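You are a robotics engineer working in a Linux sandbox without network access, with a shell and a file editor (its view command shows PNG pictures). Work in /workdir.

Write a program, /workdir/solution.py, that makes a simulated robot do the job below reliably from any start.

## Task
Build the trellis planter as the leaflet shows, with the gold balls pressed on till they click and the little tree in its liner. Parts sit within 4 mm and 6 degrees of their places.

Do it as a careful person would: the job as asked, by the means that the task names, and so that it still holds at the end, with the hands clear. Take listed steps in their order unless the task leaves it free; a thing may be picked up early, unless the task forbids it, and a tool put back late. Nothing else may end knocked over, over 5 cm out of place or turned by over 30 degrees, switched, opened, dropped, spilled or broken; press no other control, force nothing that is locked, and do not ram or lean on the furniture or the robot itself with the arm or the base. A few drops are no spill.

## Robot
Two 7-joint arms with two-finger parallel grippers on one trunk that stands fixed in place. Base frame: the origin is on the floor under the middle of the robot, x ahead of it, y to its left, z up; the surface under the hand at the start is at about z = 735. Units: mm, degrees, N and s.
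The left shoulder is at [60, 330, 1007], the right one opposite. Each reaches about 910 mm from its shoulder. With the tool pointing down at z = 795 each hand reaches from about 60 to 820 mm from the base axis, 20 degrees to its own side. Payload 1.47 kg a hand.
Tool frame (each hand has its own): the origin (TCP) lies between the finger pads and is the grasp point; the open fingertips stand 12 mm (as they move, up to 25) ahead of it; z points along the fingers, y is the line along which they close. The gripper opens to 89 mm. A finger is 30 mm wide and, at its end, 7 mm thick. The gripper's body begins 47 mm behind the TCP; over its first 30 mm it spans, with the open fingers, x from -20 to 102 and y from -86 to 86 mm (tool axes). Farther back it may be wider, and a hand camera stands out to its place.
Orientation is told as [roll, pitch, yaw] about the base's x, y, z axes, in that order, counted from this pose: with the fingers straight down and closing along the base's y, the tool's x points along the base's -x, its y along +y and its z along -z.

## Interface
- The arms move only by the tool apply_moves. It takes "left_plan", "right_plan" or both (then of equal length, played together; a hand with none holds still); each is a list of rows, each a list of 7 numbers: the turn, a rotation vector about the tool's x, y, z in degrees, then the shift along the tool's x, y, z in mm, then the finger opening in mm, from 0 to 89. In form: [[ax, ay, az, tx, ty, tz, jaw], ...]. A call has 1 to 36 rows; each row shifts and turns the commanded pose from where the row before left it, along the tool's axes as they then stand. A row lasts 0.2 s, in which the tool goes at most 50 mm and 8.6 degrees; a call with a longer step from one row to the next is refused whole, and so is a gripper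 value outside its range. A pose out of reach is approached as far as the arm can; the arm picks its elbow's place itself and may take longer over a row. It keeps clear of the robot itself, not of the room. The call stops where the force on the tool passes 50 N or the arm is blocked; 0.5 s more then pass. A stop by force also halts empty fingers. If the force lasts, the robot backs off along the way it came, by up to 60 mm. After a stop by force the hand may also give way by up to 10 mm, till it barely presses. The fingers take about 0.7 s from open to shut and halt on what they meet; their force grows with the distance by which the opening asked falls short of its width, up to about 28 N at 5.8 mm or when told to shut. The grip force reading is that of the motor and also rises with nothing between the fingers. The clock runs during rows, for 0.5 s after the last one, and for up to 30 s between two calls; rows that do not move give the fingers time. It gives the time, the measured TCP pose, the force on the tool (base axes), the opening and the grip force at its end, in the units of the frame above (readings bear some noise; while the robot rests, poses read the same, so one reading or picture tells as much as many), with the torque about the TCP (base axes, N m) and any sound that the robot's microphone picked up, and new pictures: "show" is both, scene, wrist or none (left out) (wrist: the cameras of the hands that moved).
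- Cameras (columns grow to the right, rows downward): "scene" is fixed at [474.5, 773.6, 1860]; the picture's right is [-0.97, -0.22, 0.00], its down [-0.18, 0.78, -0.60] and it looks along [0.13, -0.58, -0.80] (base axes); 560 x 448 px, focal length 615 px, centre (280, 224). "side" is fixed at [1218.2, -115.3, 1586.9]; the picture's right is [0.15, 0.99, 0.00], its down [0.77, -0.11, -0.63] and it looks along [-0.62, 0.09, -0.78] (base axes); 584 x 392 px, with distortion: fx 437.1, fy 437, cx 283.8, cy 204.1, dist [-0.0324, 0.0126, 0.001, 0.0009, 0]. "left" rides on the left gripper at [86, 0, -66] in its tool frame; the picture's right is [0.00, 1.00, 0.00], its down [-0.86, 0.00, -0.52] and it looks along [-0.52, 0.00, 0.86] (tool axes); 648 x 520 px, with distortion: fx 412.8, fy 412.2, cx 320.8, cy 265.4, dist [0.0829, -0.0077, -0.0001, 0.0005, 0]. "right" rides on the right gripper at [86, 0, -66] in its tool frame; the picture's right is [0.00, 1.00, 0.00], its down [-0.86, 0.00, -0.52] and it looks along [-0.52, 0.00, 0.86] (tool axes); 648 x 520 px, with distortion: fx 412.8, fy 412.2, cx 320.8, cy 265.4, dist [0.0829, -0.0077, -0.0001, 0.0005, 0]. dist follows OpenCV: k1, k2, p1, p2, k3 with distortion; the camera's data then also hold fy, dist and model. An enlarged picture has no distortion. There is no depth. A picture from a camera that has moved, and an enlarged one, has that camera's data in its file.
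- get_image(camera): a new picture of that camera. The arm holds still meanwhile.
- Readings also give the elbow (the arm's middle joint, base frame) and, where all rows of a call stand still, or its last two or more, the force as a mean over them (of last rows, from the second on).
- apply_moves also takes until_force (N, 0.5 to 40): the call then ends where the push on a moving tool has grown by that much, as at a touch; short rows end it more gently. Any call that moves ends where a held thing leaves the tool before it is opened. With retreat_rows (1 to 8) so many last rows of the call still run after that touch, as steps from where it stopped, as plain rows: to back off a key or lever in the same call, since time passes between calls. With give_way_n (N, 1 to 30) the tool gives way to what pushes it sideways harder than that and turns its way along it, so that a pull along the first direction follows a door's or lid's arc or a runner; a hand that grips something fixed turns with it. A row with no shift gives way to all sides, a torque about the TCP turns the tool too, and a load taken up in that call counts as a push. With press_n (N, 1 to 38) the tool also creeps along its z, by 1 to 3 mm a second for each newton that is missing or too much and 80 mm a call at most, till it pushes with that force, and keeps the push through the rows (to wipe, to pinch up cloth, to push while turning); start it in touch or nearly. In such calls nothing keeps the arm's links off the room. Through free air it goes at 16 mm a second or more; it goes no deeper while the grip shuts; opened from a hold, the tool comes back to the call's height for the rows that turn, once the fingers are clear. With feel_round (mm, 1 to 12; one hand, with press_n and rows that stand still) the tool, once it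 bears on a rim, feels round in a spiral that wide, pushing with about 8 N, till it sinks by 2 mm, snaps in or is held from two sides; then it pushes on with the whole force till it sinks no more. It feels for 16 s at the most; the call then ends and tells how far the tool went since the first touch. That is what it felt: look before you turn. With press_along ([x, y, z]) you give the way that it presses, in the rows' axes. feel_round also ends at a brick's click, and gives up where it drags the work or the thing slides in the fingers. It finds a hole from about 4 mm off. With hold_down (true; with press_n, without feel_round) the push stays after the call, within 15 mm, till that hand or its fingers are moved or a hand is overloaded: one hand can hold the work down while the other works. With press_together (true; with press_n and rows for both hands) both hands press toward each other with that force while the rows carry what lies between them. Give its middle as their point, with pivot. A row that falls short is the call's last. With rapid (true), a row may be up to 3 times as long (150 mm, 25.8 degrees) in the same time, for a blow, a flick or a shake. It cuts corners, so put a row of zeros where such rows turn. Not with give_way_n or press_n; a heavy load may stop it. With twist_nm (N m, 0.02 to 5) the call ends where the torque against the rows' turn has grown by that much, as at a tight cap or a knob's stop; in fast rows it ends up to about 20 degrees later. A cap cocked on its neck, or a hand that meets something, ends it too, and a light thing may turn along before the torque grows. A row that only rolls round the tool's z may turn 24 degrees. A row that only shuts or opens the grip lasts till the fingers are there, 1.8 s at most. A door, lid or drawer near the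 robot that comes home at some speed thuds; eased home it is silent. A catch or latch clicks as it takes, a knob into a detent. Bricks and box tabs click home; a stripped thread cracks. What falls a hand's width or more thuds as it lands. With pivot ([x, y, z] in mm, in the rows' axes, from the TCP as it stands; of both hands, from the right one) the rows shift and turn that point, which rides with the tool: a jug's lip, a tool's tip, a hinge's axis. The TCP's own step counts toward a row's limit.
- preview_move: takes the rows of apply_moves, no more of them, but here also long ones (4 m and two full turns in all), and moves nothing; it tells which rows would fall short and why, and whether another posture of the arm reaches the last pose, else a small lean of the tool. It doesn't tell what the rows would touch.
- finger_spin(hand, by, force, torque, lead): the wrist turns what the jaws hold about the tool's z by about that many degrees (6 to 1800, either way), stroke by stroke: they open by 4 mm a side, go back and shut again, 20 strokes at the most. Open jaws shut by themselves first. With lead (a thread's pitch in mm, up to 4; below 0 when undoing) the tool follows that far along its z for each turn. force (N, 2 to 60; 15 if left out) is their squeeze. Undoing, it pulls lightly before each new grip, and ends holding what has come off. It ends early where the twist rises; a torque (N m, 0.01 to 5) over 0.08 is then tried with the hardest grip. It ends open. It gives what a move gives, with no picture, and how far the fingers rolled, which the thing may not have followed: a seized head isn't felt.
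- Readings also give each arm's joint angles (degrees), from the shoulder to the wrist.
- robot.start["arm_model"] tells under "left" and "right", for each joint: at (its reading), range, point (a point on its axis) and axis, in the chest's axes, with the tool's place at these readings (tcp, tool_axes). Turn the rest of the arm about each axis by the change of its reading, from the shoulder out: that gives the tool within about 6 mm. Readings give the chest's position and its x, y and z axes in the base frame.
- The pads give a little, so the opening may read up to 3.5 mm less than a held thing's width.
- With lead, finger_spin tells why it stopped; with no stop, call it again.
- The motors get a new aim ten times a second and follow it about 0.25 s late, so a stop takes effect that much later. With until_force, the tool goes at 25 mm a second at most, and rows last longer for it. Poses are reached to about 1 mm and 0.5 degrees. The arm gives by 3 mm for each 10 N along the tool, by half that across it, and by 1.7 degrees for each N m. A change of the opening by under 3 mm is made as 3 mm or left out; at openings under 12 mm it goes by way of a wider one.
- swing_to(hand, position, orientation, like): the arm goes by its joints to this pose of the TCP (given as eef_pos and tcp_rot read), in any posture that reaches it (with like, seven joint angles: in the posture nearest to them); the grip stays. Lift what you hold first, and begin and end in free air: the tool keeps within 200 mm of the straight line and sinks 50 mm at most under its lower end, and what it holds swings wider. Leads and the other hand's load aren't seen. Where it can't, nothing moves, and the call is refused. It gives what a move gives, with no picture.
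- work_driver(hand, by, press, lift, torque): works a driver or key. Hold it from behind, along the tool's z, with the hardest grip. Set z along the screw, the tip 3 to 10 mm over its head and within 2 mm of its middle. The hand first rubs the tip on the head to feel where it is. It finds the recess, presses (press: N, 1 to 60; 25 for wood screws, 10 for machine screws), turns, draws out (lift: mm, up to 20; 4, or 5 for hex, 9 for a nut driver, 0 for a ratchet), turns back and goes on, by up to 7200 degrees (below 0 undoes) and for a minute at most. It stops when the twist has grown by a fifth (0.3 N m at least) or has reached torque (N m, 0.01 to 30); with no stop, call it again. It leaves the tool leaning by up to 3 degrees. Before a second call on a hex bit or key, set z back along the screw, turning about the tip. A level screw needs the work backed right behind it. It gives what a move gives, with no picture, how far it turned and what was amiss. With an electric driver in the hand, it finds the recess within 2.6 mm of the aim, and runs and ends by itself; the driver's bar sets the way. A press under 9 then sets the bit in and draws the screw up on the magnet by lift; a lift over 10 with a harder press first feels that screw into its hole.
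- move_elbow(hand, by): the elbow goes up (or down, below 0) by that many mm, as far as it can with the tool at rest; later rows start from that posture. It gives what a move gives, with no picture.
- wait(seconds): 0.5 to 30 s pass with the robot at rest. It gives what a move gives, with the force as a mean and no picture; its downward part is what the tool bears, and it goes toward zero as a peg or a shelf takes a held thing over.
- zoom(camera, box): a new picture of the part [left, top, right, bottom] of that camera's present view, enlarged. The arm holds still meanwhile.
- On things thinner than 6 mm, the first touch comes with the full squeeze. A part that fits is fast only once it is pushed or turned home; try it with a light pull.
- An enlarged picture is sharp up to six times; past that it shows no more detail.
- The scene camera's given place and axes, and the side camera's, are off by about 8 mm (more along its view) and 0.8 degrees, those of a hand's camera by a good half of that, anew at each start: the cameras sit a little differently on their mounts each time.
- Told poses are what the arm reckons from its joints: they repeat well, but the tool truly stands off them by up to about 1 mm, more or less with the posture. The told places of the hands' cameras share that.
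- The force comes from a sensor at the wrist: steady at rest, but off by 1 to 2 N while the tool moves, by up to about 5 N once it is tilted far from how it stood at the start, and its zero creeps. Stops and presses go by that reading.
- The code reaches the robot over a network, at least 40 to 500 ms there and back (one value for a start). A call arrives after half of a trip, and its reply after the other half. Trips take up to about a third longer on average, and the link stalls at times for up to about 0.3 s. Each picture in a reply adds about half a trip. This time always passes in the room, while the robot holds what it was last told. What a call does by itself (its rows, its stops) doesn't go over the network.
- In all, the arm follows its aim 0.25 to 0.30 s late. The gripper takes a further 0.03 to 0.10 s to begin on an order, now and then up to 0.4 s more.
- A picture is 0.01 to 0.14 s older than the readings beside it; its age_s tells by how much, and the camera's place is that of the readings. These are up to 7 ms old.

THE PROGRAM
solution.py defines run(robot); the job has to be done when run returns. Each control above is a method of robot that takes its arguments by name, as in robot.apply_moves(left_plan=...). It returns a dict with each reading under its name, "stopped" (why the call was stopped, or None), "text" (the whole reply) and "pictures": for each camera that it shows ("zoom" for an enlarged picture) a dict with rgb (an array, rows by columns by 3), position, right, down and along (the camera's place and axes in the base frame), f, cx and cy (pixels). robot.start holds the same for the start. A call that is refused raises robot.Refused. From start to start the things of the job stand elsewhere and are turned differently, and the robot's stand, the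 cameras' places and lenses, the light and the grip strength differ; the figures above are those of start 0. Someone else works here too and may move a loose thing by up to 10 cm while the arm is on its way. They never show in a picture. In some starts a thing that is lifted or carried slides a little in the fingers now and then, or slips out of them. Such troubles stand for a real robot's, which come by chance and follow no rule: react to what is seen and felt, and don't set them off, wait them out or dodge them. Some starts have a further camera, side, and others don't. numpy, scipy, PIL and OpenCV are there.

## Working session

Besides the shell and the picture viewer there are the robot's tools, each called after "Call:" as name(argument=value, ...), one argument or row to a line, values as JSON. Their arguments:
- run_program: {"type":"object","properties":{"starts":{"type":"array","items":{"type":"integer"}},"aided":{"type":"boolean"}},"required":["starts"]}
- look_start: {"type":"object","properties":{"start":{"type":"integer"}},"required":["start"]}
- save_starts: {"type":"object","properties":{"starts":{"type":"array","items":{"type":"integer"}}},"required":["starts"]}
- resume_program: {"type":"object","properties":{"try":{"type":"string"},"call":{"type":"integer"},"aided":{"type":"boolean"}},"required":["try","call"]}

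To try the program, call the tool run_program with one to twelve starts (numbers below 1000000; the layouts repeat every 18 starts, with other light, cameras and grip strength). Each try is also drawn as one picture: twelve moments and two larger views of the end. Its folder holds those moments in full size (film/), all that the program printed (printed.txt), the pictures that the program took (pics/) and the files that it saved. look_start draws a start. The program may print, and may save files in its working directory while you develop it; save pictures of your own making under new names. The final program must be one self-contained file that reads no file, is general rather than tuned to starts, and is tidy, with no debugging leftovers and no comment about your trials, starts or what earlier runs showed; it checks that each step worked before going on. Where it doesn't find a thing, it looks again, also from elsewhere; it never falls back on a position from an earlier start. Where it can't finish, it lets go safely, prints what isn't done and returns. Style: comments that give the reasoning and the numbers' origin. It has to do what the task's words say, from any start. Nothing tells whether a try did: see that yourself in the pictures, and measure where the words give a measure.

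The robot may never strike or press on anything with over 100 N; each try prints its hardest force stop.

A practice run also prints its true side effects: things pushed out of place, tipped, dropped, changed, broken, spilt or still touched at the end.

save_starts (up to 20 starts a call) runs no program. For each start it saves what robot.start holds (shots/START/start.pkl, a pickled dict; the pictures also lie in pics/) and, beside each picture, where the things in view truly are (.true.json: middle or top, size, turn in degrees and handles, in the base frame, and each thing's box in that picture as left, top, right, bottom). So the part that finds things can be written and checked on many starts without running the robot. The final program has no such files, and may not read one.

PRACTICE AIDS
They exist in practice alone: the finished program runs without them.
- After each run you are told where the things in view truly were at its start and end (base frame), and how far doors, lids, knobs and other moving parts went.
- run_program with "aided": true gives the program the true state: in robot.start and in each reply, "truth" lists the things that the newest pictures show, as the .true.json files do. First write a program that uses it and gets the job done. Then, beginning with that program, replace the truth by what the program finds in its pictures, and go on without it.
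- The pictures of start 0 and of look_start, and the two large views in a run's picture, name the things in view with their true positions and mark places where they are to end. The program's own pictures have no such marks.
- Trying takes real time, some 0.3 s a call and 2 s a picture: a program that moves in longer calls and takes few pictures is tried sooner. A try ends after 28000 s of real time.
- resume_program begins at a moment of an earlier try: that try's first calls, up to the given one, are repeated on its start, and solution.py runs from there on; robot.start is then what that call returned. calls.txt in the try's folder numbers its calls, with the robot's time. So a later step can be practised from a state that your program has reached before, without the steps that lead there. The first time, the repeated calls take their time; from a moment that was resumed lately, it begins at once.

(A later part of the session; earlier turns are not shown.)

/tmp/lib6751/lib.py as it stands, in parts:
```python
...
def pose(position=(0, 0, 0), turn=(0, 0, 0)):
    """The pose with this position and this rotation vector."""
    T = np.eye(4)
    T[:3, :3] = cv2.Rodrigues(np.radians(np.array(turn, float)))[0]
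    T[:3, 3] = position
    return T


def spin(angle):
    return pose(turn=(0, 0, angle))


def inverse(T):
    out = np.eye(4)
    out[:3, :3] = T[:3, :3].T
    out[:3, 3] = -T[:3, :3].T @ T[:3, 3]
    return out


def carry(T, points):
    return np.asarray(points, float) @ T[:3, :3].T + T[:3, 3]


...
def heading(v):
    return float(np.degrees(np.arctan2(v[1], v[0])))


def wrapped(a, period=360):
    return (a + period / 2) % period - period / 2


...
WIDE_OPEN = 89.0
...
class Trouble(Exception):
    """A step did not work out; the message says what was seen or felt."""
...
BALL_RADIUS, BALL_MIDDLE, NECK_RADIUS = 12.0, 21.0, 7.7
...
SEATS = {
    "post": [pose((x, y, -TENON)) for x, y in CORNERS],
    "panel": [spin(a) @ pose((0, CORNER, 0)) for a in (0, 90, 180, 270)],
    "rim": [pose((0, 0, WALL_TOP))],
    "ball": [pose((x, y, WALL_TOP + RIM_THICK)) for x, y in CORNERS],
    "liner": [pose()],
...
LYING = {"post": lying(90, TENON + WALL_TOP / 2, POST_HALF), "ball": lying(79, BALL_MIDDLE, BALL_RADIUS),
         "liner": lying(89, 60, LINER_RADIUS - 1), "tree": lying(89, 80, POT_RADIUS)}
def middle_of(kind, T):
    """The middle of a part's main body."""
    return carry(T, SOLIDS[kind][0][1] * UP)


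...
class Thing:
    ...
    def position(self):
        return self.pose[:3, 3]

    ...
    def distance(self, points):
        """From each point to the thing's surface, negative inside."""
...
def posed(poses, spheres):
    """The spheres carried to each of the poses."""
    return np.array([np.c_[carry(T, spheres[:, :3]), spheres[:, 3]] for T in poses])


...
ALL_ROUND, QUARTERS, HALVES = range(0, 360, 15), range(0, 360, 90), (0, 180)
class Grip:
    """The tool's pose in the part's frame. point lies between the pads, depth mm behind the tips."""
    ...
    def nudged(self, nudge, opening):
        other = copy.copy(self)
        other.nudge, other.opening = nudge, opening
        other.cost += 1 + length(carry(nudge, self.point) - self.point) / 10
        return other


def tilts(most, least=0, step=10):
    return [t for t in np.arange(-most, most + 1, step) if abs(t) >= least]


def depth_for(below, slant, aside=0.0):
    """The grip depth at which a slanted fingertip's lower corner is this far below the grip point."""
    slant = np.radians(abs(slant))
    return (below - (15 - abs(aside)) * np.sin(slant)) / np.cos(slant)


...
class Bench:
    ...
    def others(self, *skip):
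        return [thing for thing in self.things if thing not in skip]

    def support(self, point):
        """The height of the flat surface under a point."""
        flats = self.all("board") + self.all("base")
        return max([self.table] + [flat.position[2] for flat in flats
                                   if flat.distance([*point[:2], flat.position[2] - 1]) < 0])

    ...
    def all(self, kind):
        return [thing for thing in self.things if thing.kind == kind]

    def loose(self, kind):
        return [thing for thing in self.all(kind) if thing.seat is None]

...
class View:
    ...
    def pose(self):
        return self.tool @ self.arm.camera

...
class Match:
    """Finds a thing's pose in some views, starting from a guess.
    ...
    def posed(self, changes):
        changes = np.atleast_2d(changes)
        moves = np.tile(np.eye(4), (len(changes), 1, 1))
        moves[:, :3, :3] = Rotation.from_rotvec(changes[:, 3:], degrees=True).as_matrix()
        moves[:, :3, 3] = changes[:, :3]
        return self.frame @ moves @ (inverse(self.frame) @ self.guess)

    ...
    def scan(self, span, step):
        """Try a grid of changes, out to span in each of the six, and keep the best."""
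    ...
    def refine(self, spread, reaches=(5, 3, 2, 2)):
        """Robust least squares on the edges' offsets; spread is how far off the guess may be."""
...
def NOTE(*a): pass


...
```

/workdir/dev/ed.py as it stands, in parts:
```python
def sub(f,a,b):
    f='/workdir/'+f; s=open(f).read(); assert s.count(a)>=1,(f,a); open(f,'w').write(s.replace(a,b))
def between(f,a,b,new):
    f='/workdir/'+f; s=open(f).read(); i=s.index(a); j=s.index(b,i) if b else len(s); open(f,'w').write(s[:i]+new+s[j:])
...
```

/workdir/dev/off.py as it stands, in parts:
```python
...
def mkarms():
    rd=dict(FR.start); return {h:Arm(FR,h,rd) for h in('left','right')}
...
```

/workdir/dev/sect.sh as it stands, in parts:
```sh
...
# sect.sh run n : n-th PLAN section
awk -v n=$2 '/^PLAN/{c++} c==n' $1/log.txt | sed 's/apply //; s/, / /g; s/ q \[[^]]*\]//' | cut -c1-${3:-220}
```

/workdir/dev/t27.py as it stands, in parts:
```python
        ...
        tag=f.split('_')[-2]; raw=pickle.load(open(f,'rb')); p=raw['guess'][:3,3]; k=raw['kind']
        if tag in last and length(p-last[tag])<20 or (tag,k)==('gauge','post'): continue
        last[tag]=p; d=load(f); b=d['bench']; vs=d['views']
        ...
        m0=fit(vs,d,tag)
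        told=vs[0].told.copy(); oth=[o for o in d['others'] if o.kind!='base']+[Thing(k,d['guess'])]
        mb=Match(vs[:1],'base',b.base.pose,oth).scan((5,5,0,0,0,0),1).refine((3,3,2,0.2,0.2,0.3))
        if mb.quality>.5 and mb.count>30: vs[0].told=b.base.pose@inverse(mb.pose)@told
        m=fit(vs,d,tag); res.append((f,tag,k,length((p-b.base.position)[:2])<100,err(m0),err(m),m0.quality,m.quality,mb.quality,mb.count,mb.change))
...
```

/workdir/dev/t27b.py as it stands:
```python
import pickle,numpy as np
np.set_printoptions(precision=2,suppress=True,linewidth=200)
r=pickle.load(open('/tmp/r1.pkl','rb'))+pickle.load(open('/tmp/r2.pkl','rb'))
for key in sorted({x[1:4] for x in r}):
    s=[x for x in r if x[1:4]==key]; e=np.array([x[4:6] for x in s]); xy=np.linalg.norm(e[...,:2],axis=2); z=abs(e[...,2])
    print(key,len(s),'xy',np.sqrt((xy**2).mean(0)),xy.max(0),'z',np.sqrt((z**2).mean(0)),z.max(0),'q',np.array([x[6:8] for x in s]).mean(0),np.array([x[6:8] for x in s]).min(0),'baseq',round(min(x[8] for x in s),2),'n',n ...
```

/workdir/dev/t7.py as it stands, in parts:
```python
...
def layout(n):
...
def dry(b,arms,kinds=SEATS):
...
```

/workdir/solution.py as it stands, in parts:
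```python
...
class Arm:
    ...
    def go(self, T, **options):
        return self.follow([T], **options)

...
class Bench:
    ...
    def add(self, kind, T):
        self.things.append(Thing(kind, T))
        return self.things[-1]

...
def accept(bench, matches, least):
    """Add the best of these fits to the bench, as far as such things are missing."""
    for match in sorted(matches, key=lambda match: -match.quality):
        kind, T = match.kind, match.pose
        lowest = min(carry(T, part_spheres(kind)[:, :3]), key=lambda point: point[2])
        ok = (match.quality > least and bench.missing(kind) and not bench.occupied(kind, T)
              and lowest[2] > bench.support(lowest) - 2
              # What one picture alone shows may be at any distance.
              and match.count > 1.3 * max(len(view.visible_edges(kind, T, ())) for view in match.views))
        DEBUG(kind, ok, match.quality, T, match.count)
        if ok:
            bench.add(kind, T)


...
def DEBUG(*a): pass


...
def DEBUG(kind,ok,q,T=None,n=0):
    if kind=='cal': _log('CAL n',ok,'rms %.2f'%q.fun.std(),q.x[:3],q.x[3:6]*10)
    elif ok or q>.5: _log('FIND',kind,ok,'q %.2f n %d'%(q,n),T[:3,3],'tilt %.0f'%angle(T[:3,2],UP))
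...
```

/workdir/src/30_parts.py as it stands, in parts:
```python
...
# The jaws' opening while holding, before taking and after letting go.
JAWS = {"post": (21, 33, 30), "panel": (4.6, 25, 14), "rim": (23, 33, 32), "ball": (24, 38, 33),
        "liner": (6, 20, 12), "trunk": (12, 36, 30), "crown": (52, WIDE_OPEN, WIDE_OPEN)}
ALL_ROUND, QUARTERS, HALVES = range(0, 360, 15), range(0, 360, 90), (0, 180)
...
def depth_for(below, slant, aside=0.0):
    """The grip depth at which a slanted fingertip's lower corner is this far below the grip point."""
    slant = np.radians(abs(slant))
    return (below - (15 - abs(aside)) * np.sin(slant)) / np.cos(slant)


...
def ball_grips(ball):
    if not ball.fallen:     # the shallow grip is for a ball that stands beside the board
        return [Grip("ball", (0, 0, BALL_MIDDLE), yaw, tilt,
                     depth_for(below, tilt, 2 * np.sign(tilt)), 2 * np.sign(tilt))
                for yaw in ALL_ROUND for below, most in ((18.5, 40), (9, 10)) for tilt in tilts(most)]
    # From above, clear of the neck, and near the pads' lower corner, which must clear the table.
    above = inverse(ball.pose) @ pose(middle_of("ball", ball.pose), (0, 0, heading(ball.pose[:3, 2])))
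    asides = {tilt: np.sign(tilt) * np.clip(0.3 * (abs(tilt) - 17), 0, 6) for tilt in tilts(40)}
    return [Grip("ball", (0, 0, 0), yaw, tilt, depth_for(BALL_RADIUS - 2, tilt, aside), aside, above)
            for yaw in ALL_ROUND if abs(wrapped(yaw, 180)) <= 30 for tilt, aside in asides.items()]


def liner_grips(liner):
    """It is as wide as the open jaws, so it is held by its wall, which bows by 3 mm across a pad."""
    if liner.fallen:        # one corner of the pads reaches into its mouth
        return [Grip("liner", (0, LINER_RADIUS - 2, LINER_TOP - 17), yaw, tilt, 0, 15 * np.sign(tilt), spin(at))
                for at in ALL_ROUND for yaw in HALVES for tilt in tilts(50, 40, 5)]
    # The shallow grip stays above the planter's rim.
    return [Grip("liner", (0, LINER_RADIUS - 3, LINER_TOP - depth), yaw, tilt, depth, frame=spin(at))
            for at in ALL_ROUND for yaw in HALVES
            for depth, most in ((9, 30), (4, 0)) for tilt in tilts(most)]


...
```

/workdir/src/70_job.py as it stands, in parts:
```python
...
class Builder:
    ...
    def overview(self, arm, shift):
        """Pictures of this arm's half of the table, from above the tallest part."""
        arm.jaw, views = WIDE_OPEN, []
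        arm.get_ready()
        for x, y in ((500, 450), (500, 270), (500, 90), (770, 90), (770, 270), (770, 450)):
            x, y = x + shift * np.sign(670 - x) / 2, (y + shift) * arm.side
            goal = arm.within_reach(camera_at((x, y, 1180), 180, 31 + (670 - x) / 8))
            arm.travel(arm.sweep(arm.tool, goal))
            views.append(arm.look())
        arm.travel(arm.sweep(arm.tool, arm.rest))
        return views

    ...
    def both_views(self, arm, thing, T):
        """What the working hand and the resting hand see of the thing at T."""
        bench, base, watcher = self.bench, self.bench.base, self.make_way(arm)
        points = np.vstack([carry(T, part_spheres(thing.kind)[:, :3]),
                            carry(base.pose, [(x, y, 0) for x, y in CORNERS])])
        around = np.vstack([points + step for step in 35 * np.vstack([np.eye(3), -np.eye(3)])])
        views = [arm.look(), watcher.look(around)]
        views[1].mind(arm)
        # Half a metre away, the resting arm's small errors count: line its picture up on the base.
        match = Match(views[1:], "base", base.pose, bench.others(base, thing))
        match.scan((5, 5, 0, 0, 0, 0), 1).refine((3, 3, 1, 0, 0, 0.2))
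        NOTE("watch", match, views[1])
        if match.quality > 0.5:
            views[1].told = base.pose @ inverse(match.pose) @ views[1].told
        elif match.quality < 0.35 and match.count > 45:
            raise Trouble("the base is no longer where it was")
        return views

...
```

```bash
cd /workdir/dev && grep -h -B12 "ENTERED False" ../runs/01[1-3]_*/log.txt | grep -o "GAUGE [a-z]*" | sort | uniq -c; python3 - <<'E'
s=open('t27.py').read()
s=s.replace("or (tag,k)==('gauge','post')","or k in('post','panel','rim')")
s=s.replace("""oth=[o for o in d['others'] if o.kind!='base']""","""oth=[o for o in d['others'] if o.kind!='rim']""")
s=s.replace("""mb=Match(vs[:1],'base',b.base.pose,oth).scan((5,5,0,0,0,0),1).refine((3,3,2,0.2,0.2,0.3))""","""rim=b.all('rim')[0]; mb=Match(vs[:1],'rim',rim.pose,oth).scan((5,5,0,0,0,0),1).refine((3,3,1.5,0,0,0.3))""")
s=s.replace("vs[0].told=b.base.pose@inverse(mb.pose)@told","vs[0].told=rim.pose@inverse(mb.pose)@told")
open('t28.py','w').write(s)
E
export OMP_NUM_THREADS=1; (timeout 560 python3 t28.py /tmp/r1.pkl ../runs/013_start{49,50,53,55,56} &  timeout 560 python3 t28.py /tmp/r2.pkl ../runs/013_start{57,58,59}  ../runs/011_start{23,32} ; wait); python3 t27b.py
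```

```text
      3 GAUGE ball
      8 GAUGE panel
     67 GAUGE post
('gauge', 'ball', False) 5 xy [0.95 0.95] [1.89 1.89] z [0.67 0.67] [1.38 1.38] q [0.87 0.87] [0.66 0.66] baseq 0.0 n [0. 0.]
('gauge', 'ball', True) 37 xy [1.3  1.18] [3.16 2.67] z [0.97 0.7 ] [2.29 2.41] q [0.74 0.78] [0.56 0.55] baseq 0.68 n [119. 188.]
('gauge', 'liner', True) 7 xy [0.93 1.15] [1.51 1.52] z [1.29 1.36] [1.87 1.94] q [0.69 0.71] [0.61 0.59] baseq 0.71 n [188. 200.]
('gauge', 'tree', True) 2 xy [0.99 0.88] [1.32 1.05] z [0.11 0.08] [0.15 0.1 ] q [0.81 0.83] [0.77 0.81] baseq 0.96 n [186.  200.5]
('inspect', 'ball', False) 3 xy [1.34 1.34] [2.04 2.04] z [0.64 0.64] [0.92 0.92] q [0.71 0.71] [0.45 0.45] baseq 0.0 n [0. 0.]
('inspect', 'ball', True) 35 xy [0.97 0.8 ] [2.37 2.28] z [0.54 0.54] [1.26 1.3 ] q [0.79 0.81] [0.53 0.63] baseq 0.82 n [150. 257.]
('inspect', 'liner', False) 2 xy [1.4 1.4] [1.82 1.82] z [0.89 0.89] [1.22 1.22] q [0.74 0.74] [0.73 0.73] baseq 0.0 n [0. 0.]
('inspect', 'liner', True) 7 xy [0.83 0.91] [1.28 1.78] z [0.64 0.87] [0.98 1.18] q [0.64 0.65] [0.55 0.54] baseq 0.85 n [241. 257.]
('inspect', 'tree', True) 2 xy [1.25 0.7 ] [1.61 0.83] z [0.91 1.12] [1.2 1.2] q [0.64 0.64] [0.59 0.63] baseq 0.83 n [239.  244.5]
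```

```bash
cd /workdir/dev && cat t7.py ed.py; cd ../runs; for s in 013_start49 013_start58 013_start52 013_start54; do grep -B4 -m1 "TROUBLE.*slipped" $s/log.txt | sed 's/ q \[[^]]*\]//' | cut -c1-170; done
```

```text
"""planner-only dry run on the true layouts"""
from off import *
NAMES={'grooved post':('post',68),'trellis panel':('panel',49),'planter rim':('rim',4.0),'zinc liner':('liner',60),'silk box tree':('tree',108),'ball finial':('ball',16)}
def layout(n):
    th={}
    for f in glob.glob(f'/workdir/shots/{n}/pics/*.true.json'):
        for t in json.load(open(f))['things']: th[(t['name'],tuple(t['centre']))]=t
    b=Bench()
    for t in th.values():
        if t['name'] in NAMES:
            k,h=NAMES[t['name']]; T=pose(t['centre'],(0,0,t['yaw']))@pose(turn=(t['tilt'],0,0))@pose((0,0,-h)); x=b.add(k,T)
            if k in('post','panel','rim'): b.add(k+' rack',T if k=='panel' else pose(x.position))
    y0=b.all('rim')[0].position[1]; b.base=b.add('base',pose((615,y0,767))); b.add('board',pose((695,y0,745))); b.add('pegs',pose((695,y0,745)))
    return b
def setpose(a,T):
    a.readings[a.name+'_eef_pos']=T[:3,3]; a.readings[a.name+'_tcp_rot']=Rotation.from_matrix((T@FINGERS_DOWN)[:3,:3]).as_euler('xyz',degrees=True)
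def dry(b,arms,kinds=SEATS):
    for a in arms:
        off=np.array([-300,400*a.side,330]); a.rest=camera_at(b.base.position+off,heading(-off),-35); setpose(a,a.rest)
    for kind in kinds:
        k=0
        while b.free_seats(kind) and b.loose(kind) and k<7:
            k+=1
            try:
                p=Planner(b,arms).next_plan(kind); a=p.arm; a.jaw=a.readings[a.name+'_width']=p.grip.opening
                print(kind[:2]+('*' if p.thing.fallen else '')+('' if p.place.is_seat else '>spot%s'%p.goal[:2,3]),a.name[0],'%d/%d %.1f'%(angle(-p.pick[:3,2],UP),slant(p.goal@p.grip.pose),p.cost)+' d%.0f'%p.grip.depth*p.thing.fallen+('n%.0f'%length(turn_between(p.grip.nudge,np.eye(4))))*(length(p.grip.nudge[:3,3])>0),end='; ')
                r=b.route(a,a.within_reach(shifted(p.pick,p.way_in*70))); setpose(a,p.lifted)
                T=p.goal@p.grip.pose; r+=b.route(a,shifted(T,UP*(p.place.entry+HOVER)),(p.thing,p.held)); setpose(a,a.within_reach(shifted(T,p.way_out*70)))
                bad=[a.posture(T)[:3] for T in r if not 12<a.posture(T)[1]<128 or abs(a.posture(T)[2])>165]
                if bad: print('[ROUTE',np.array(bad[len(bad)//2]),']',end='')
            except Trouble as e: print('TROUBLE',e,end=''); return
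            p.thing.pose=p.goal
            if p.place.is_seat: p.thing.seat=inverse(b.base.pose)@p.goal
if __name__=='__main__':
  for n in sys.argv[1:]:
    t=time.time(); print(n,end=': '); b=layout(int(n)%18); rng=np.random.default_rng(int(n)); arms=list(mkarms().values())
    if int(n)>17:
        for x in b.things:
            if x.kind in('ball','liner','tree'): x.pose=shifted(x.pose,rng.normal(0,.7,3))
        for a in arms: a.shoulder=a.shoulder+rng.normal(0,2.5,3)
    dry(b,arms); print('cpu %.0f'%(time.time()-t),flush=True)
def sub(f,a,b):
    f='/workdir/'+f; s=open(f).read(); assert s.count(a)>=1,(f,a); open(f,'w').write(s.replace(a,b))
def between(f,a,b,new):
    f='/workdir/'+f; s=open(f).read(); i=s.index(a); j=s.index(b,i) if b else len(s); open(f,'w').write(s[:i]+new+s[j:])
G,A,K,P,V,F,J=('src/'+n+'.py' for n in ('10_geometry','20_arm','30_parts','40_plan','50_vision','60_find','70_job'))
342 ap l 652 3  [598.9 181.8 819.2] [-0.2 -0.6 -134.9] F [0.0 0.0 -0.3] w 38.1 0.1  
343 ap l 656 12 until=6 [598.3 182.1 771.5] [-0.2 -0.6 -134.8] F [-0.2 0.0 0.5] w 38.1 0.0  
344 ap l 657 1  [598.2 182.1 771.5] [-0.2 -0.6 -135.3] F [-0.2 0.4 0.0] w 23.2 27.5  
345 ap l 658 7  [598.1 182.9 801.5] [0.3 -0.9 -134.8] F [0.0 0.3 0.2] w 0.0 22.3 stopped in row 6 (left hand): the held thing left the tool; the commanded pose is now the
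TROUBLE 345 the part slipped out of the fingers
321 ap l 665 12 until=6 [670.8 134.5 771.7] [-0.2 -0.1 135.0] F [-0.3 0.6 -0.4] w 38.2 0.1  
322 ap l 666 1  [670.7 134.5 771.5] [-0.2 -0.2 135.0] F [-0.2 0.7 -0.4] w 22.7 27.7  
323 ap l 669 8  [670.1 133.3 802.1] [-0.2 -0.1 135.1] F [-0.3 0.6 -0.5] w 22.7 27.3  
324 ap l 672 25  [646.9 93.2 938.3] [0.0 -0.1 113.9] F [-0.1 0.6 -0.6] w 0.0 21.0 stopped in row 10 (left hand): the held thing left the tool; the commanded pose is now t
TROUBLE 324 the part slipped out of the fingers
481 ap r 975 12 until=6 [642.2 -284.5 935.3] [0.4 20.0 -74.7] F [0.2 0.3 -0.4] w 88.7 0.0  
482 ap r 977 1  [642.3 -284.4 934.3] [0.3 20.0 -74.7] F [0.3 0.3 0.0] w 54.9 27.9  
483 ap r 979 8  [642.1 -284.0 965.6] [0.2 19.5 -74.8] F [0.1 0.6 -1.4] w 54.9 26.9  
484 ap r 982 24  [634.4 -191.1 981.2] [-1.1 13.9 -105.3] F [0.2 0.5 -0.2] w 0.0 19.7 stopped in row 7 (right hand): the held thing left the tool; the commanded pose is no
TROUBLE 484 the part slipped out of the fingers
471 ap r 934 12 until=6 [761.9 -327.2 935.0] [0.0 10.2 -179.9] F [0.0 0.8 0.3] w 88.4 0.1  
472 ap r 936 1  [761.9 -326.9 935.2] [0.1 10.2 -179.9] F [-0.1 1.1 0.4] w 54.5 27.8  
473 ap r 938 7  [761.5 -327.1 964.7] [-0.2 9.6 179.5] F [0.0 1.0 -0.7] w 54.5 27.9  
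474 ap r 941 25  [690.1 -172.6 1017.9] [0.1 9.8 -165.5] F [-0.3 0.5 0.2] w 0.0 20.5 stopped in row 10 (right hand): the held thing left the tool; the commanded pose is no
TROUBLE 474 the part slipped out of the fingers
```

```bash
cd /workdir/dev && cat > t29.py <<'E'
"""Monte Carlo: a ball lies anywhere"""
from t7 import *
import io,contextlib
def case(n):
    rng=np.random.default_rng(n); b=layout(n%18); y0=b.base.position[1]
    for k in('post','panel','rim'):
        for t,s in zip(b.all(k),SEATS[k]): t.pose=b.base.pose@s; t.seat=s
    balls=b.all('ball'); order=rng.permutation(4)
    for t,i in zip(balls[1:],order): t.seat=SEATS['ball'][i]; t.pose=b.base.pose@t.seat
    t=balls[0]
    def ok(p,yaw):
        T=pose((*p,b.support([*p,0])),(0,0,yaw))@LYING['ball']
        s=posed([T],np.array([[0,0,21,12],[0,0,5,6.5]]))[0]
        return T if min((x.distance(s[:,:3])-s[:,3]).min() for x in b.others(t))>-0.2 else None
    while True:
        p=np.array([rng.uniform(505,860),y0+rng.uniform(-60,430)]); yaw=rng.uniform(0,360); T=ok(p,yaw)
        if T is not None and abs(p-b.base.position[:2]).max()>74: break
    a=rng.uniform(0,6.3)
    for _ in range(60):
        p=p+np.array([np.cos(a),np.sin(a)]); U=ok(p,yaw)
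        if U is None or p[0]<500 or abs(U[2,3]-T[2,3])>1: break
        T=U
    t.pose=T; return b,t
if __name__=='__main__':
  for n in map(int,sys.argv[1:]):
    b,t=case(n); t0=time.time(); m=middle_of('ball',t.pose)-b.base.position*[0,1,0]; h=heading(t.pose[:3,2])
    o=io.StringIO()
    with contextlib.redirect_stdout(o): dry(b,list(mkarms().values()),['ball'])
    print(n,'OK  ' if not b.loose('ball') else 'FAIL',m,'%.0f'%h,o.getvalue()[:130],'cpu %.0f'%(time.time()-t0),flush=True)
E
export OMP_NUM_THREADS=1; (timeout 280 python3 t29.py $(seq 0 2 79) > /tmp/o1.txt & timeout 280 python3 t29.py $(seq 1 2 79) > /tmp/o2.txt; wait); cat /tmp/o[12].txt | wc -l; grep -h FAIL /tmp/o[12].txt; head -5 /tmp/o1.txt
```

```text
80
0 FAIL [820.4 234.7 757. ] 173 TROUBLE neither hand can take a ball from where it is cpu 0
2 FAIL [603.2 263.  757. ] 112 TROUBLE neither hand can take a ball from where it is cpu 1
4 FAIL [806.5 207.6 757. ] -125 TROUBLE neither hand can take a ball from where it is cpu 0
6 FAIL [602.8  86.1 757. ] -95 TROUBLE neither hand can take a ball from where it is cpu 1
10 FAIL [804.3  19.2 757. ] 95 TROUBLE neither hand can take a ball from where it is cpu 1
12 FAIL [602.9 256.6 757. ] -49 TROUBLE neither hand can take a ball from where it is cpu 1
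32 FAIL [698.1  88.8 757. ] 157 TROUBLE neither hand can take a ball from where it is cpu 1
38 FAIL [714.2 204.3 757. ] -41 TROUBLE neither hand can take a ball from where it is cpu 1
44 FAIL [684.6 371.7 747. ] -32 TROUBLE neither hand can take a ball from where it is cpu 1
46 FAIL [602.6 245.2 757. ] -114 TROUBLE neither hand can take a ball from where it is cpu 1
50 FAIL [666.2 372.  747. ] -5 TROUBLE neither hand can take a ball from where it is cpu 1
52 FAIL [850.9 195.  757. ] -84 TROUBLE neither hand can take a ball from where it is cpu 3
62 FAIL [836.2  55.  757. ] 160 TROUBLE neither hand can take a ball from where it is cpu 1
64 FAIL [869.5 249.6 757. ] -36 TROUBLE neither hand can take a ball from where it is cpu 4
68 FAIL [736.6  -8.6 757. ] 99 TROUBLE neither hand can take a ball from where it is cpu 1
74 FAIL [869.5 316.6 757. ] 95 TROUBLE neither hand can take a ball from where it is cpu 0
11 FAIL [826.7 243.5 757. ] 43 TROUBLE neither hand can take a ball from where it is cpu 0
13 FAIL [838.5  53.  757. ] -62 TROUBLE neither hand can take a ball from where it is cpu 0
21 FAIL [869.7 143.3 757. ] -50 TROUBLE neither hand can take a ball from where it is cpu 3
27 FAIL [551.4  86.  757. ] -115 TROUBLE neither hand can take a ball from where it is cpu 1
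35 FAIL [896.9 404.3 747. ] -55 TROUBLE neither hand can take a ball from where it is cpu 0
39 FAIL [842.1  -7.1 757. ] -8 TROUBLE neither hand can take a ball from where it is cpu 1
45 FAIL [777.7 329.9 757. ] 94 TROUBLE neither hand can take a ball from where it is cpu 1
47 FAIL [709.3  93.8 757. ] 22 TROUBLE neither hand can take a ball from where it is cpu 1
53 FAIL [608.3 372.  747. ] -52 TROUBLE neither hand can take a ball from where it is cpu 4
55 FAIL [776.9 287.1 757. ] -109 TROUBLE neither hand can take a ball from where it is cpu 1
63 FAIL [602.8 240.7 757. ] -18 TROUBLE neither hand can take a ball from where it is cpu 1
69 FAIL [854.8 210.1 757. ] 67 TROUBLE neither hand can take a ball from where it is cpu 0
71 FAIL [777.1 251.6 757. ] -16 TROUBLE neither hand can take a ball from where it is cpu 1
75 FAIL [792.2 372.2 747. ] -109 TROUBLE neither hand can take a ball from where it is cpu 1
0 FAIL [820.4 234.7 757. ] 173 TROUBLE neither hand can take a ball from where it is cpu 0
2 FAIL [603.2 263.  757. ] 112 TROUBLE neither hand can take a ball from where it is cpu 1
4 FAIL [806.5 207.6 757. ] -125 TROUBLE neither hand can take a ball from where it is cpu 0
6 FAIL [602.8  86.1 757. ] -95 TROUBLE neither hand can take a ball from where it is cpu 1
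8 OK   [690.7 192.  757. ] 44 ba*>spot[690.7 132. ] l 19/59 20.4 d6; ba l 0/0 11.4;  cpu 3
```

```bash
cd /workdir/dev && python3 - <<'E'
from ed import *
between(K,'    # From above, clear of the neck, and near','def liner_grips','''    above = inverse(ball.pose) @ pose(middle_of("ball", ball.pose), (0, 0, heading(ball.pose[:3, 2])))
    grips = []
    for yaw, tilt, aside in itertools.product(ALL_ROUND, tilts(50), (0, -4, 4, -7, 7, -10, 10)):
        # Best across its axis. In a tight spot one pad has to take it by its foot, 9 mm farther out.
        lengthwise = abs(wrapped(yaw, 180)) > 30
        point = carry(spin(yaw), (0, 4.5 * lengthwise * np.sign(wrapped(yaw)), 0))
        # The fingertips' lower corner stays 2 mm above the table.
        depth = depth_for(BALL_RADIUS - 2, tilt, aside)
        if depth > 4:
            grip = Grip("ball and neck" if lengthwise else "ball", point, yaw, tilt, depth, aside, above)
            grip.cost += 2 * lengthwise
            grips += [grip, grip.nudged(np.eye(4), grip.width + 5)]
    return grips


''')
sub(K,'''    slant = np.radians(abs(slant))
    return (below - (15 - abs(aside)) * np.sin(slant)) / np.cos(slant)''','''    slant = np.radians(slant)
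    return (below - 15 * abs(np.sin(slant)) + aside * np.sin(slant)) / np.cos(slant)''')
sub(K,'''"ball": (24, 38, 33),
        "liner": (6, 20, 12), "trunk": (12, 36, 30), "crown": (52, WIDE_OPEN, WIDE_OPEN)}''','''
        "ball": (24, 38, 33), "ball and neck": (32, 44, 42), "liner": (6, 20, 12),
        "trunk": (12, 36, 30), "crown": (52, WIDE_OPEN, WIDE_OPEN)}''')
sub(K,'"rim": (23, 33, 32), \n','"rim": (23, 33, 32),\n')
between(J,"        # Half a metre away, the resting","        return views",'''        # An arm's small errors count where it watches from half a metre away, or fits a part
        # into the base itself. Such pictures are lined up on the base.
        screens = bench.others(base, thing) + [Thing(thing.kind, T)]
        for view in views if thing.kind in ("post", "panel") else views[1:]:
            match = Match([view], "base", base.pose, screens)
            match.scan((5, 5, 0, 0, 0, 0), 1).refine((3, 3, 1.5, 0, 0, 0.3))
            NOTE("watch", match, view)
            if match.quality > 0.5 and match.count > 20:
                view.told = base.pose @ inverse(match.pose) @ view.told
            elif match.quality < 0.35 and match.count > 45:
                raise Trouble("the base is no longer where it was")
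''')
E
export OMP_NUM_THREADS=1; (timeout 500 python3 t29.py $(seq 0 2 79) > /tmp/o1.txt & timeout 500 python3 t29.py $(seq 1 2 79) > /tmp/o2.txt; wait); cat /tmp/o[12].txt | wc -l; grep -h FAIL /tmp/o[12].txt; head -20 /tmp/o1.txt; grep -h "watch q" ../runs/013*/log.txt | awk '{print $5}' | sort -n | head -3
```

```text
38
6 FAIL [602.8  86.1 757. ] -95 TROUBLE neither hand can take a ball from where it is cpu 24
10 FAIL [804.3  19.2 757. ] 95 TROUBLE neither hand can take a ball from where it is cpu 21
13 FAIL [838.5  53.  757. ] -62 TROUBLE neither hand can take a ball from where it is cpu 10
21 FAIL [869.7 143.3 757. ] -50 TROUBLE neither hand can take a ball from where it is cpu 75
0 OK   [820.4 234.7 757. ] 173 ba*>spot[750.  119.4] l 20/20 17.8 d7; ba*>spot[750. 140.] l 19/59 18.8 d5; ba l 9/9 11.4;  cpu 13
2 OK   [603.2 263.  757. ] 112 ba*>spot[630.  119.4] l 0/0 18.6 d10; ba*>spot[630. 140.] l 19/59 18.7 d5; ba r 9/9 12.2;  cpu 22
4 OK   [806.5 207.6 757. ] -125 ba*>spot[674.6 125.4] l 19/19 18.5 d5; ba*>spot[660. 140.] l 19/59 19.5 d5; ba l 0/0 10.1;  cpu 80
6 FAIL [602.8  86.1 757. ] -95 TROUBLE neither hand can take a ball from where it is cpu 24
8 OK   [690.7 192.  757. ] 44 ba*>spot[690.7 132. ] l 19/59 19.3 d5; ba l 0/0 11.4;  cpu 5
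10 FAIL [804.3  19.2 757. ] 95 TROUBLE neither hand can take a ball from where it is cpu 21
12 OK   [602.9 256.6 757. ] -49 ba*>spot[630.  219.4] l 9/9 19.2 d9; ba*>spot[630. 240.] l 20/58 18.2 d5; ba l 0/0 10.1;  cpu 37
14 OK   [520.3 262.3 757. ] 175 ba*>spot[630. 140.] r 19/58 18.3 d5; ba r 9/9 12.2;  cpu 5
16 OK   [597.8 118.7 757. ] 134 ba*>spot[597.8 158.7] l 19/58 19.8 d5; ba l 19/19 12.4;  cpu 8
18 OK   [500.3 370.7 747. ] 113 ba*>spot[500.3 360.7] l 20/58 18.7 d5; ba l 0/0 10.1;  cpu 3
20 OK   [559.9 201.7 757. ] 57 ba*>spot[630. 140.] l 19/59 18.7 d5; ba l 0/0 10.1;  cpu 5
22 OK   [543.4 259.6 757. ] 75 ba*>spot[630. 140.] l 19/59 18.7 d5; ba l 0/0 10.1;  cpu 5
24 OK   [654.9 162.2 757. ] 113 ba*>spot[654.9  52.2] l 19/58 18.1 d5; ba r 9/9 11.4;  cpu 6
26 OK   [520.4 286.5 757. ] -157 ba*>spot[630.  90.] l 19/59 19.1 d5; ba l 0/0 11.4;  cpu 9
28 OK   [787.2 100.5 757. ] -26 ba*>spot[787.2 169.9] l 19/19 17.7 d5; ba*>spot[787.2 190.5] l 19/59 20.3 d5; ba l 9/9 12.3;  cpu 21
30 OK   [541.2 226.7 757. ] -168 ba*>spot[630. 240.] l 19/59 21.2 d5; ba l 0/0 10.1;  cpu 8
32 OK   [698.1  88.8 757. ] 157 ba*>spot[674.6 125.4] l 29/29 22.6 d5; ba*>spot[660. 140.] l 19/59 19.5 d5; ba l 0/0 10.5;  cpu 38
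34 OK   [606.3 201.  757. ] 84 ba*>spot[630. 190.] l 20/58 18.2 d5; ba l 0/0 10.1;  cpu 4
36 OK   [762.5 133.  757. ] 156 ba*>spot[762.5 123. ] l 19/59 20.8 d5; ba l 9/9 11.8;  cpu 6
38 OK   [714.2 204.3 757. ] -41 ba*>spot[720.  119.4] l 0/0 16.2 d10; ba*>spot[720. 140.] l 20/58 18.3 d5; ba l 0/0 10.2;  cpu 34
24
39
40
```

```bash
cd /workdir/dev && python3 - <<'E'
s=open('t29.py').read()
s=s.replace(">-0.2 else None",">gap else None").replace("    t=balls[0]\n","    t=balls[0]; gap=rng.uniform(0,8)\n").replace("for x in b.others(t))>gap","for x in b.others(t) if x.kind!='board' or T[2,3]<748)>gap").replace("rng.uniform(505,860)","rng.uniform(505,800)")
open('t29.py','w').write(s)
E
export OMP_NUM_THREADS=1; (timeout 570 python3 t29.py $(seq 100 2 199) > /tmp/o1.txt & timeout 570 python3 t29.py $(seq 101 2 199) > /tmp/o2.txt; wait); cat /tmp/o[12].txt | wc -l; grep -h -E "FAIL|ROUTE" /tmp/o[12].txt
```

```text
60
120 FAIL [639.2  88.6 757. ] -97 TROUBLE neither hand can take a ball from where it is cpu 21
126 FAIL [802.2 -17.8 757. ] -53 TROUBLE neither hand can take a ball from where it is cpu 21
134 FAIL [735.7  58.3 757. ] -163 TROUBLE neither hand can take a ball from where it is cpu 54
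150 FAIL [740.1  12.  757. ] 21 TROUBLE neither hand can take a ball from where it is cpu 31
156 OK   [572.3 450.7 747. ] 62 ba*>spot[572.3 540.7] l 19/58 18.3 d5; [ROUTE [641.7 130.2  39.4] ]ba l 0/0 10.1;  cpu 3
115 OK   [634.7 165.1 757. ] -12 ba*>spot[634.7 155.1] l 19/59 19.2 d5; [ROUTE [639.4 132.3  20.1] ]ba l 0/0 10.1;  cpu 4
117 OK   [592.7 134.5 757. ] 19 ba*>spot[592.7 124.5] l 19/58 18.2 d5; [ROUTE [641.2 129.9  39.6] ]ba r 0/0 11.1;  cpu 5
123 FAIL [803.1  54.9 757. ] -155 TROUBLE neither hand can take a ball from where it is cpu 21
149 OK   [662.9 167.5 757. ] -19 ba*>spot[662.9 257.5] l 19/58 19.6 d5; [ROUTE [639.4 133.1 -11.7] ]ba l 0/0 10.8;  cpu 5
159 OK   [650.5 426.2 747. ] 48 ba*>spot[650.5 366.2] l 19/58 18.1 d5; [ROUTE [640.7 128.7  43.9] ]ba l 0/0 10.3;  cpu 3
161 OK   [598.5 170.2 757. ] -28 ba*>spot[598.5 260.2] l 20/58 18.3 d5; [ROUTE [641.4 133.2 -20.2] ]ba l 0/0 10.1;  cpu 3
```

```bash
cd /workdir/dev && cat t18.py; cd ../runs; grep -h TROUBLE 00[6-9]*/log.txt 011*/log.txt 013*/log.txt | sed 's/TROUBLE [0-9]* //' | cut -c1-70 | sort | uniq -c | sort -rn; for d in 011_* 009_* 008_*; do echo "$d $(tail -1 $d/printed.txt | cut -c1-90)"; done | grep -v "is built"
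```

```text
"""things that moved while not handled"""
import pickle,glob,sys,numpy as np
for r in sys.argv[1:]:
    known={}
    for f in sorted(glob.glob(r+'/*.pkl')):
        d=pickle.load(open(f,'rb'))
        if not isinstance(d,dict): continue
        for v in d['views']:
            for t in v['truth']:
                c=np.array(t['centre']); L=known.setdefault(t['name'],[])
                if not any(np.linalg.norm(c-x)<8 for x in L):
                    if L and 'stock' not in f[-12:] or (L and int(f.split('/')[-1][:4])>100):
                        if d.get('kind','#') not in t['name'] or '_pre_' in f: print(r[5:],f.split('/')[-1][:-4],t['name'],c.round(),'nearest earlier',min(L,key=lambda x:np.linalg.norm(c-x)).round())
                    L.append(c)
     25 practice drop
     11 neither hand can take a ball from where it is
     10 the part slipped out of the fingers
      7 the tree does not go in
      5 the tree is not to be seen in the hand
      5 the right arm did not arrive: it fell short
      5 the liner is not where it was put
      5 the ball is not to be seen in the hand
      5 no loose tree is to be seen
      5 no loose panel is to be seen
      5 no loose ball is to be seen
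      4 the liner is not to be seen in the hand
      4 the left arm did not arrive: it fell short
      3 the fingers met something on their way to the panel
      2 the tree is not where it was put
      2 the post does not go in
      2 the base is no longer where it was
      2 the ball is no longer where it was
      2 no loose post is to be seen
      1 the post is not where it was put
      1 the panel is not where it was put
      1 the panel does not go in
      1 the liner is no longer where it was
      1 the liner does not go in
      1 the fingers read 0.0 mm, which is no liner
011_start18 Not done: 2 x post not built in, 4 x panel not built in, 1 x rim not built in, 4 x ball no
011_start20 Not done: 2 x post not built in, 4 x panel not built in, 1 x rim not built in, 4 x ball no
011_start23 CRASH SystemError('dev cap')
011_start25 Not done: 2 x panel not built in, 1 x rim not built in, 4 x ball not built in, 1 x liner n
011_start27 Not done: 3 x panel not built in, 1 x rim not built in, 4 x ball not built in, 1 x liner n
011_start28 Not done: 1 x panel not built in, 1 x rim not built in, 4 x ball not built in, 1 x liner n
011_start30 Not done: 1 x panel not built in, 4 x ball not built in, 1 x liner not built in, 1 x tree 
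011_start32 CRASH SystemError('dev cap')
011_start34 Not done: 4 x ball not built in, 1 x liner not built in.
009_start1 Not done: 1 x panel not built in, 1 x rim not built in, 4 x ball not built in, 1 x liner n
009_start11 Not done: 1 x tree not built in.
009_start15 Not done: 1 x ball not built in, 1 x liner not built in, 1 x tree not built in.
009_start3 Not done: 1 x tree not built in.
009_start6 CRASH SystemError('dev cap')
009_start8 CRASH SystemError('dev cap')
008_start2 Stopped: the liner is not where it was put.
008_start3 Stopped: the tree is not to be seen in the hand.
008_start4    at call 629
008_start5    at call 640
008_start6 Stopped: the ball is not to be seen in the hand.
008_start7 Stopped: the liner is not to be seen in the hand.
```

```bash
cd /workdir && grep -l REFUSED runs/*/log.txt; cat > src/05_doc.py <<'E'
"""Builds the trellis planter in the leaflet's order: posts, panels, rim, balls, liner, tree.

All seeing is done with the hand cameras, which are first calibrated on the planter's base. Parts
are found by their colour and placed exactly by fitting their known edges to the pictures.

For each part a planner picks the arm and the grip that reach both the part and its seat with room
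to spare. The part is looked at before it is taken, measured in the hand above its seat, lowered
by feel, and checked in both hands' pictures once it is let go. Each ball is pressed till it is
heard to click. When a check fails, the table is looked over anew and the work goes on from what
is seen there.

Units are mm, degrees and N, in the robot's base frame.
"""

E
cat > dev/final.py <<'E'
import glob,re,ast
s=''.join(open(f).read() for f in sorted(glob.glob('/workdir/src/[0-9]*.py')))
s=re.sub(r'def (NOTE|DEBUG)\(\*a\): pass\n\n\n','',s)
s=re.sub(r'(?m)^ +(NOTE|DEBUG)\(.*\)\n','',s)
a=s.index('        ok = (match.quality > least'); b=s.index('            bench.add(kind, T)',a)
s=s[:a]+s[a:b].replace('ok = (','if (').replace('\n              ','\n                ').replace('\n        if ok:',':')+s[b:]
s=re.sub(r'\n{4,}','\n\n\n',s).rstrip()+'\n'
assert 'NOTE' not in s and 'DEBUG' not in s
ast.parse(s); open('/workdir/solution.py','w').write(s)
L=s.splitlines(); print(len(L),'lines; longest',max(map(len,L)),'; over 110:',sum(len(l)>110 for l in L))
for n in set(re.findall(r'(?m)^\s*(?:def|class) (\w+)',s)+re.findall(r'\b([A-Z][A-Z_]{2,})\b',s)):
    if len(re.findall(r'\b'+n+r'\b',s))<2: print('unused',n)
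E
python3 dev/final.py; python3 -m pyflakes solution.py; sed -n '/^def accept/,/^def resting/p' solution.py; python3 -c "import solution"; cd dev; export OMP_NUM_THREADS=1; (python3 t7.py 4 13 & python3 t7.py 8 15; wait) | tr ';' '\n' | grep -E "ba|cpu|TROUBLE" | tr '\n' ';'
```

```text
1969 lines; longest 119 ; over 110: 10
unused TCP
unused INTER_LINEAR
def accept(bench, matches, least):
    """Add the best of these fits to the bench, as far as such things are missing."""
    for match in sorted(matches, key=lambda match: -match.quality):
        kind, T = match.kind, match.pose
        lowest = min(carry(T, part_spheres(kind)[:, :3]), key=lambda point: point[2])
        if (match.quality > least and bench.missing(kind) and not bench.occupied(kind, T)
                and lowest[2] > bench.support(lowest) - 2
                # What one picture alone shows may be at any distance.
                and match.count > 1.3 * max(len(view.visible_edges(kind, T, ())) for view in match.views)):
            bench.add(kind, T)


def resting_fits(bench, views, kind, support):
 ba l 0/0 10.3; ba l 0/0 12.4; ba l 9/9 14.1; ba*>spot[624.  401.5] l 19/58 18.3 d5; ba l 19/19 12.9; cpu 22; ba l 0/0 10.1; ba r 0/0 10.2; ba l 9/9 11.4; ba*>spot[527.4 453.3] l 19/58 18.6 d5; ba l 0/0 10.5; cpu 23; ba l 0/0 10.1; ba l 0/0 10.1; ba l 0/0 10.5; ba*>spot[603.8 372.9] l 20/58 18.5 d5; ba l 9/9 12.5; cpu 22; ba r 0/0 10.1; ba l 0/0 10.1; ba r 0/0 12.4; ba*>spot[545.4 387.2] l 19/58 18.7 d5; ba l 0/0 11.4; cpu 25;
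python3.13: No module named pyflakes
```

```bash
cd /workdir && python3 dev/final.py && python3 -c "import solution; print('ok')" && md5sum solution.py && ls runs | tail -3 && sed -n '/^def ball_grips/,/^def liner_grips/p' solution.py && sed -n '/def both_views/,/def gauge/p' solution.py
```

```text
1969 lines; longest 119 ; over 110: 10
unused INTER_LINEAR
unused TCP
ok
118ceb710abb77375e18ce9034597384  solution.py
013_start57
013_start58
013_start59
def ball_grips(ball):
    if not ball.fallen:     # the shallow grip is for a ball that stands beside the board
        return [Grip("ball", (0, 0, BALL_MIDDLE), yaw, tilt,
                     depth_for(below, tilt, 2 * np.sign(tilt)), 2 * np.sign(tilt))
                for yaw in ALL_ROUND for below, most in ((18.5, 40), (9, 10)) for tilt in tilts(most)]
    above = inverse(ball.pose) @ pose(middle_of("ball", ball.pose), (0, 0, heading(ball.pose[:3, 2])))
    grips = []
    for yaw, tilt, aside in itertools.product(ALL_ROUND, tilts(50), (0, -4, 4, -7, 7, -10, 10)):
        # Best across its axis. In a tight spot one pad has to take it by its foot, 9 mm farther out.
        lengthwise = abs(wrapped(yaw, 180)) > 30
        point = carry(spin(yaw), (0, 4.5 * lengthwise * np.sign(wrapped(yaw)), 0))
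        # The fingertips' lower corner stays 2 mm above the table.
        depth = depth_for(BALL_RADIUS - 2, tilt, aside)
        if depth > 4:
            grip = Grip("ball and neck" if lengthwise else "ball", point, yaw, tilt, depth, aside, above)
            grip.cost += 2 * lengthwise
            grips += [grip, grip.nudged(np.eye(4), grip.width + 5)]
    return grips


def liner_grips(liner):
    def both_views(self, arm, thing, T):
        """What the working hand and the resting hand see of the thing at T."""
        bench, base, watcher = self.bench, self.bench.base, self.make_way(arm)
        points = np.vstack([carry(T, part_spheres(thing.kind)[:, :3]),
                            carry(base.pose, [(x, y, 0) for x, y in CORNERS])])
        around = np.vstack([points + step for step in 35 * np.vstack([np.eye(3), -np.eye(3)])])
        views = [arm.look(), watcher.look(around)]
        views[1].mind(arm)
        # An arm's small errors count where it watches from half a metre away, or fits a part
        # into the base itself. Such pictures are lined up on the base.
        screens = bench.others(base, thing) + [Thing(thing.kind, T)]
        for view in views if thing.kind in ("post", "panel") else views[1:]:
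            match = Match([view], "base", base.pose, screens)
            match.scan((5, 5, 0, 0, 0, 0), 1).refine((3, 3, 1.5, 0, 0, 0.3))
            if match.quality > 0.5 and match.count > 20:
                view.told = base.pose @ inverse(match.pose) @ view.told
            elif match.quality < 0.35 and match.count > 45:
                raise Trouble("the base is no longer where it was")
        return views

    def gauge(self, plan):
```

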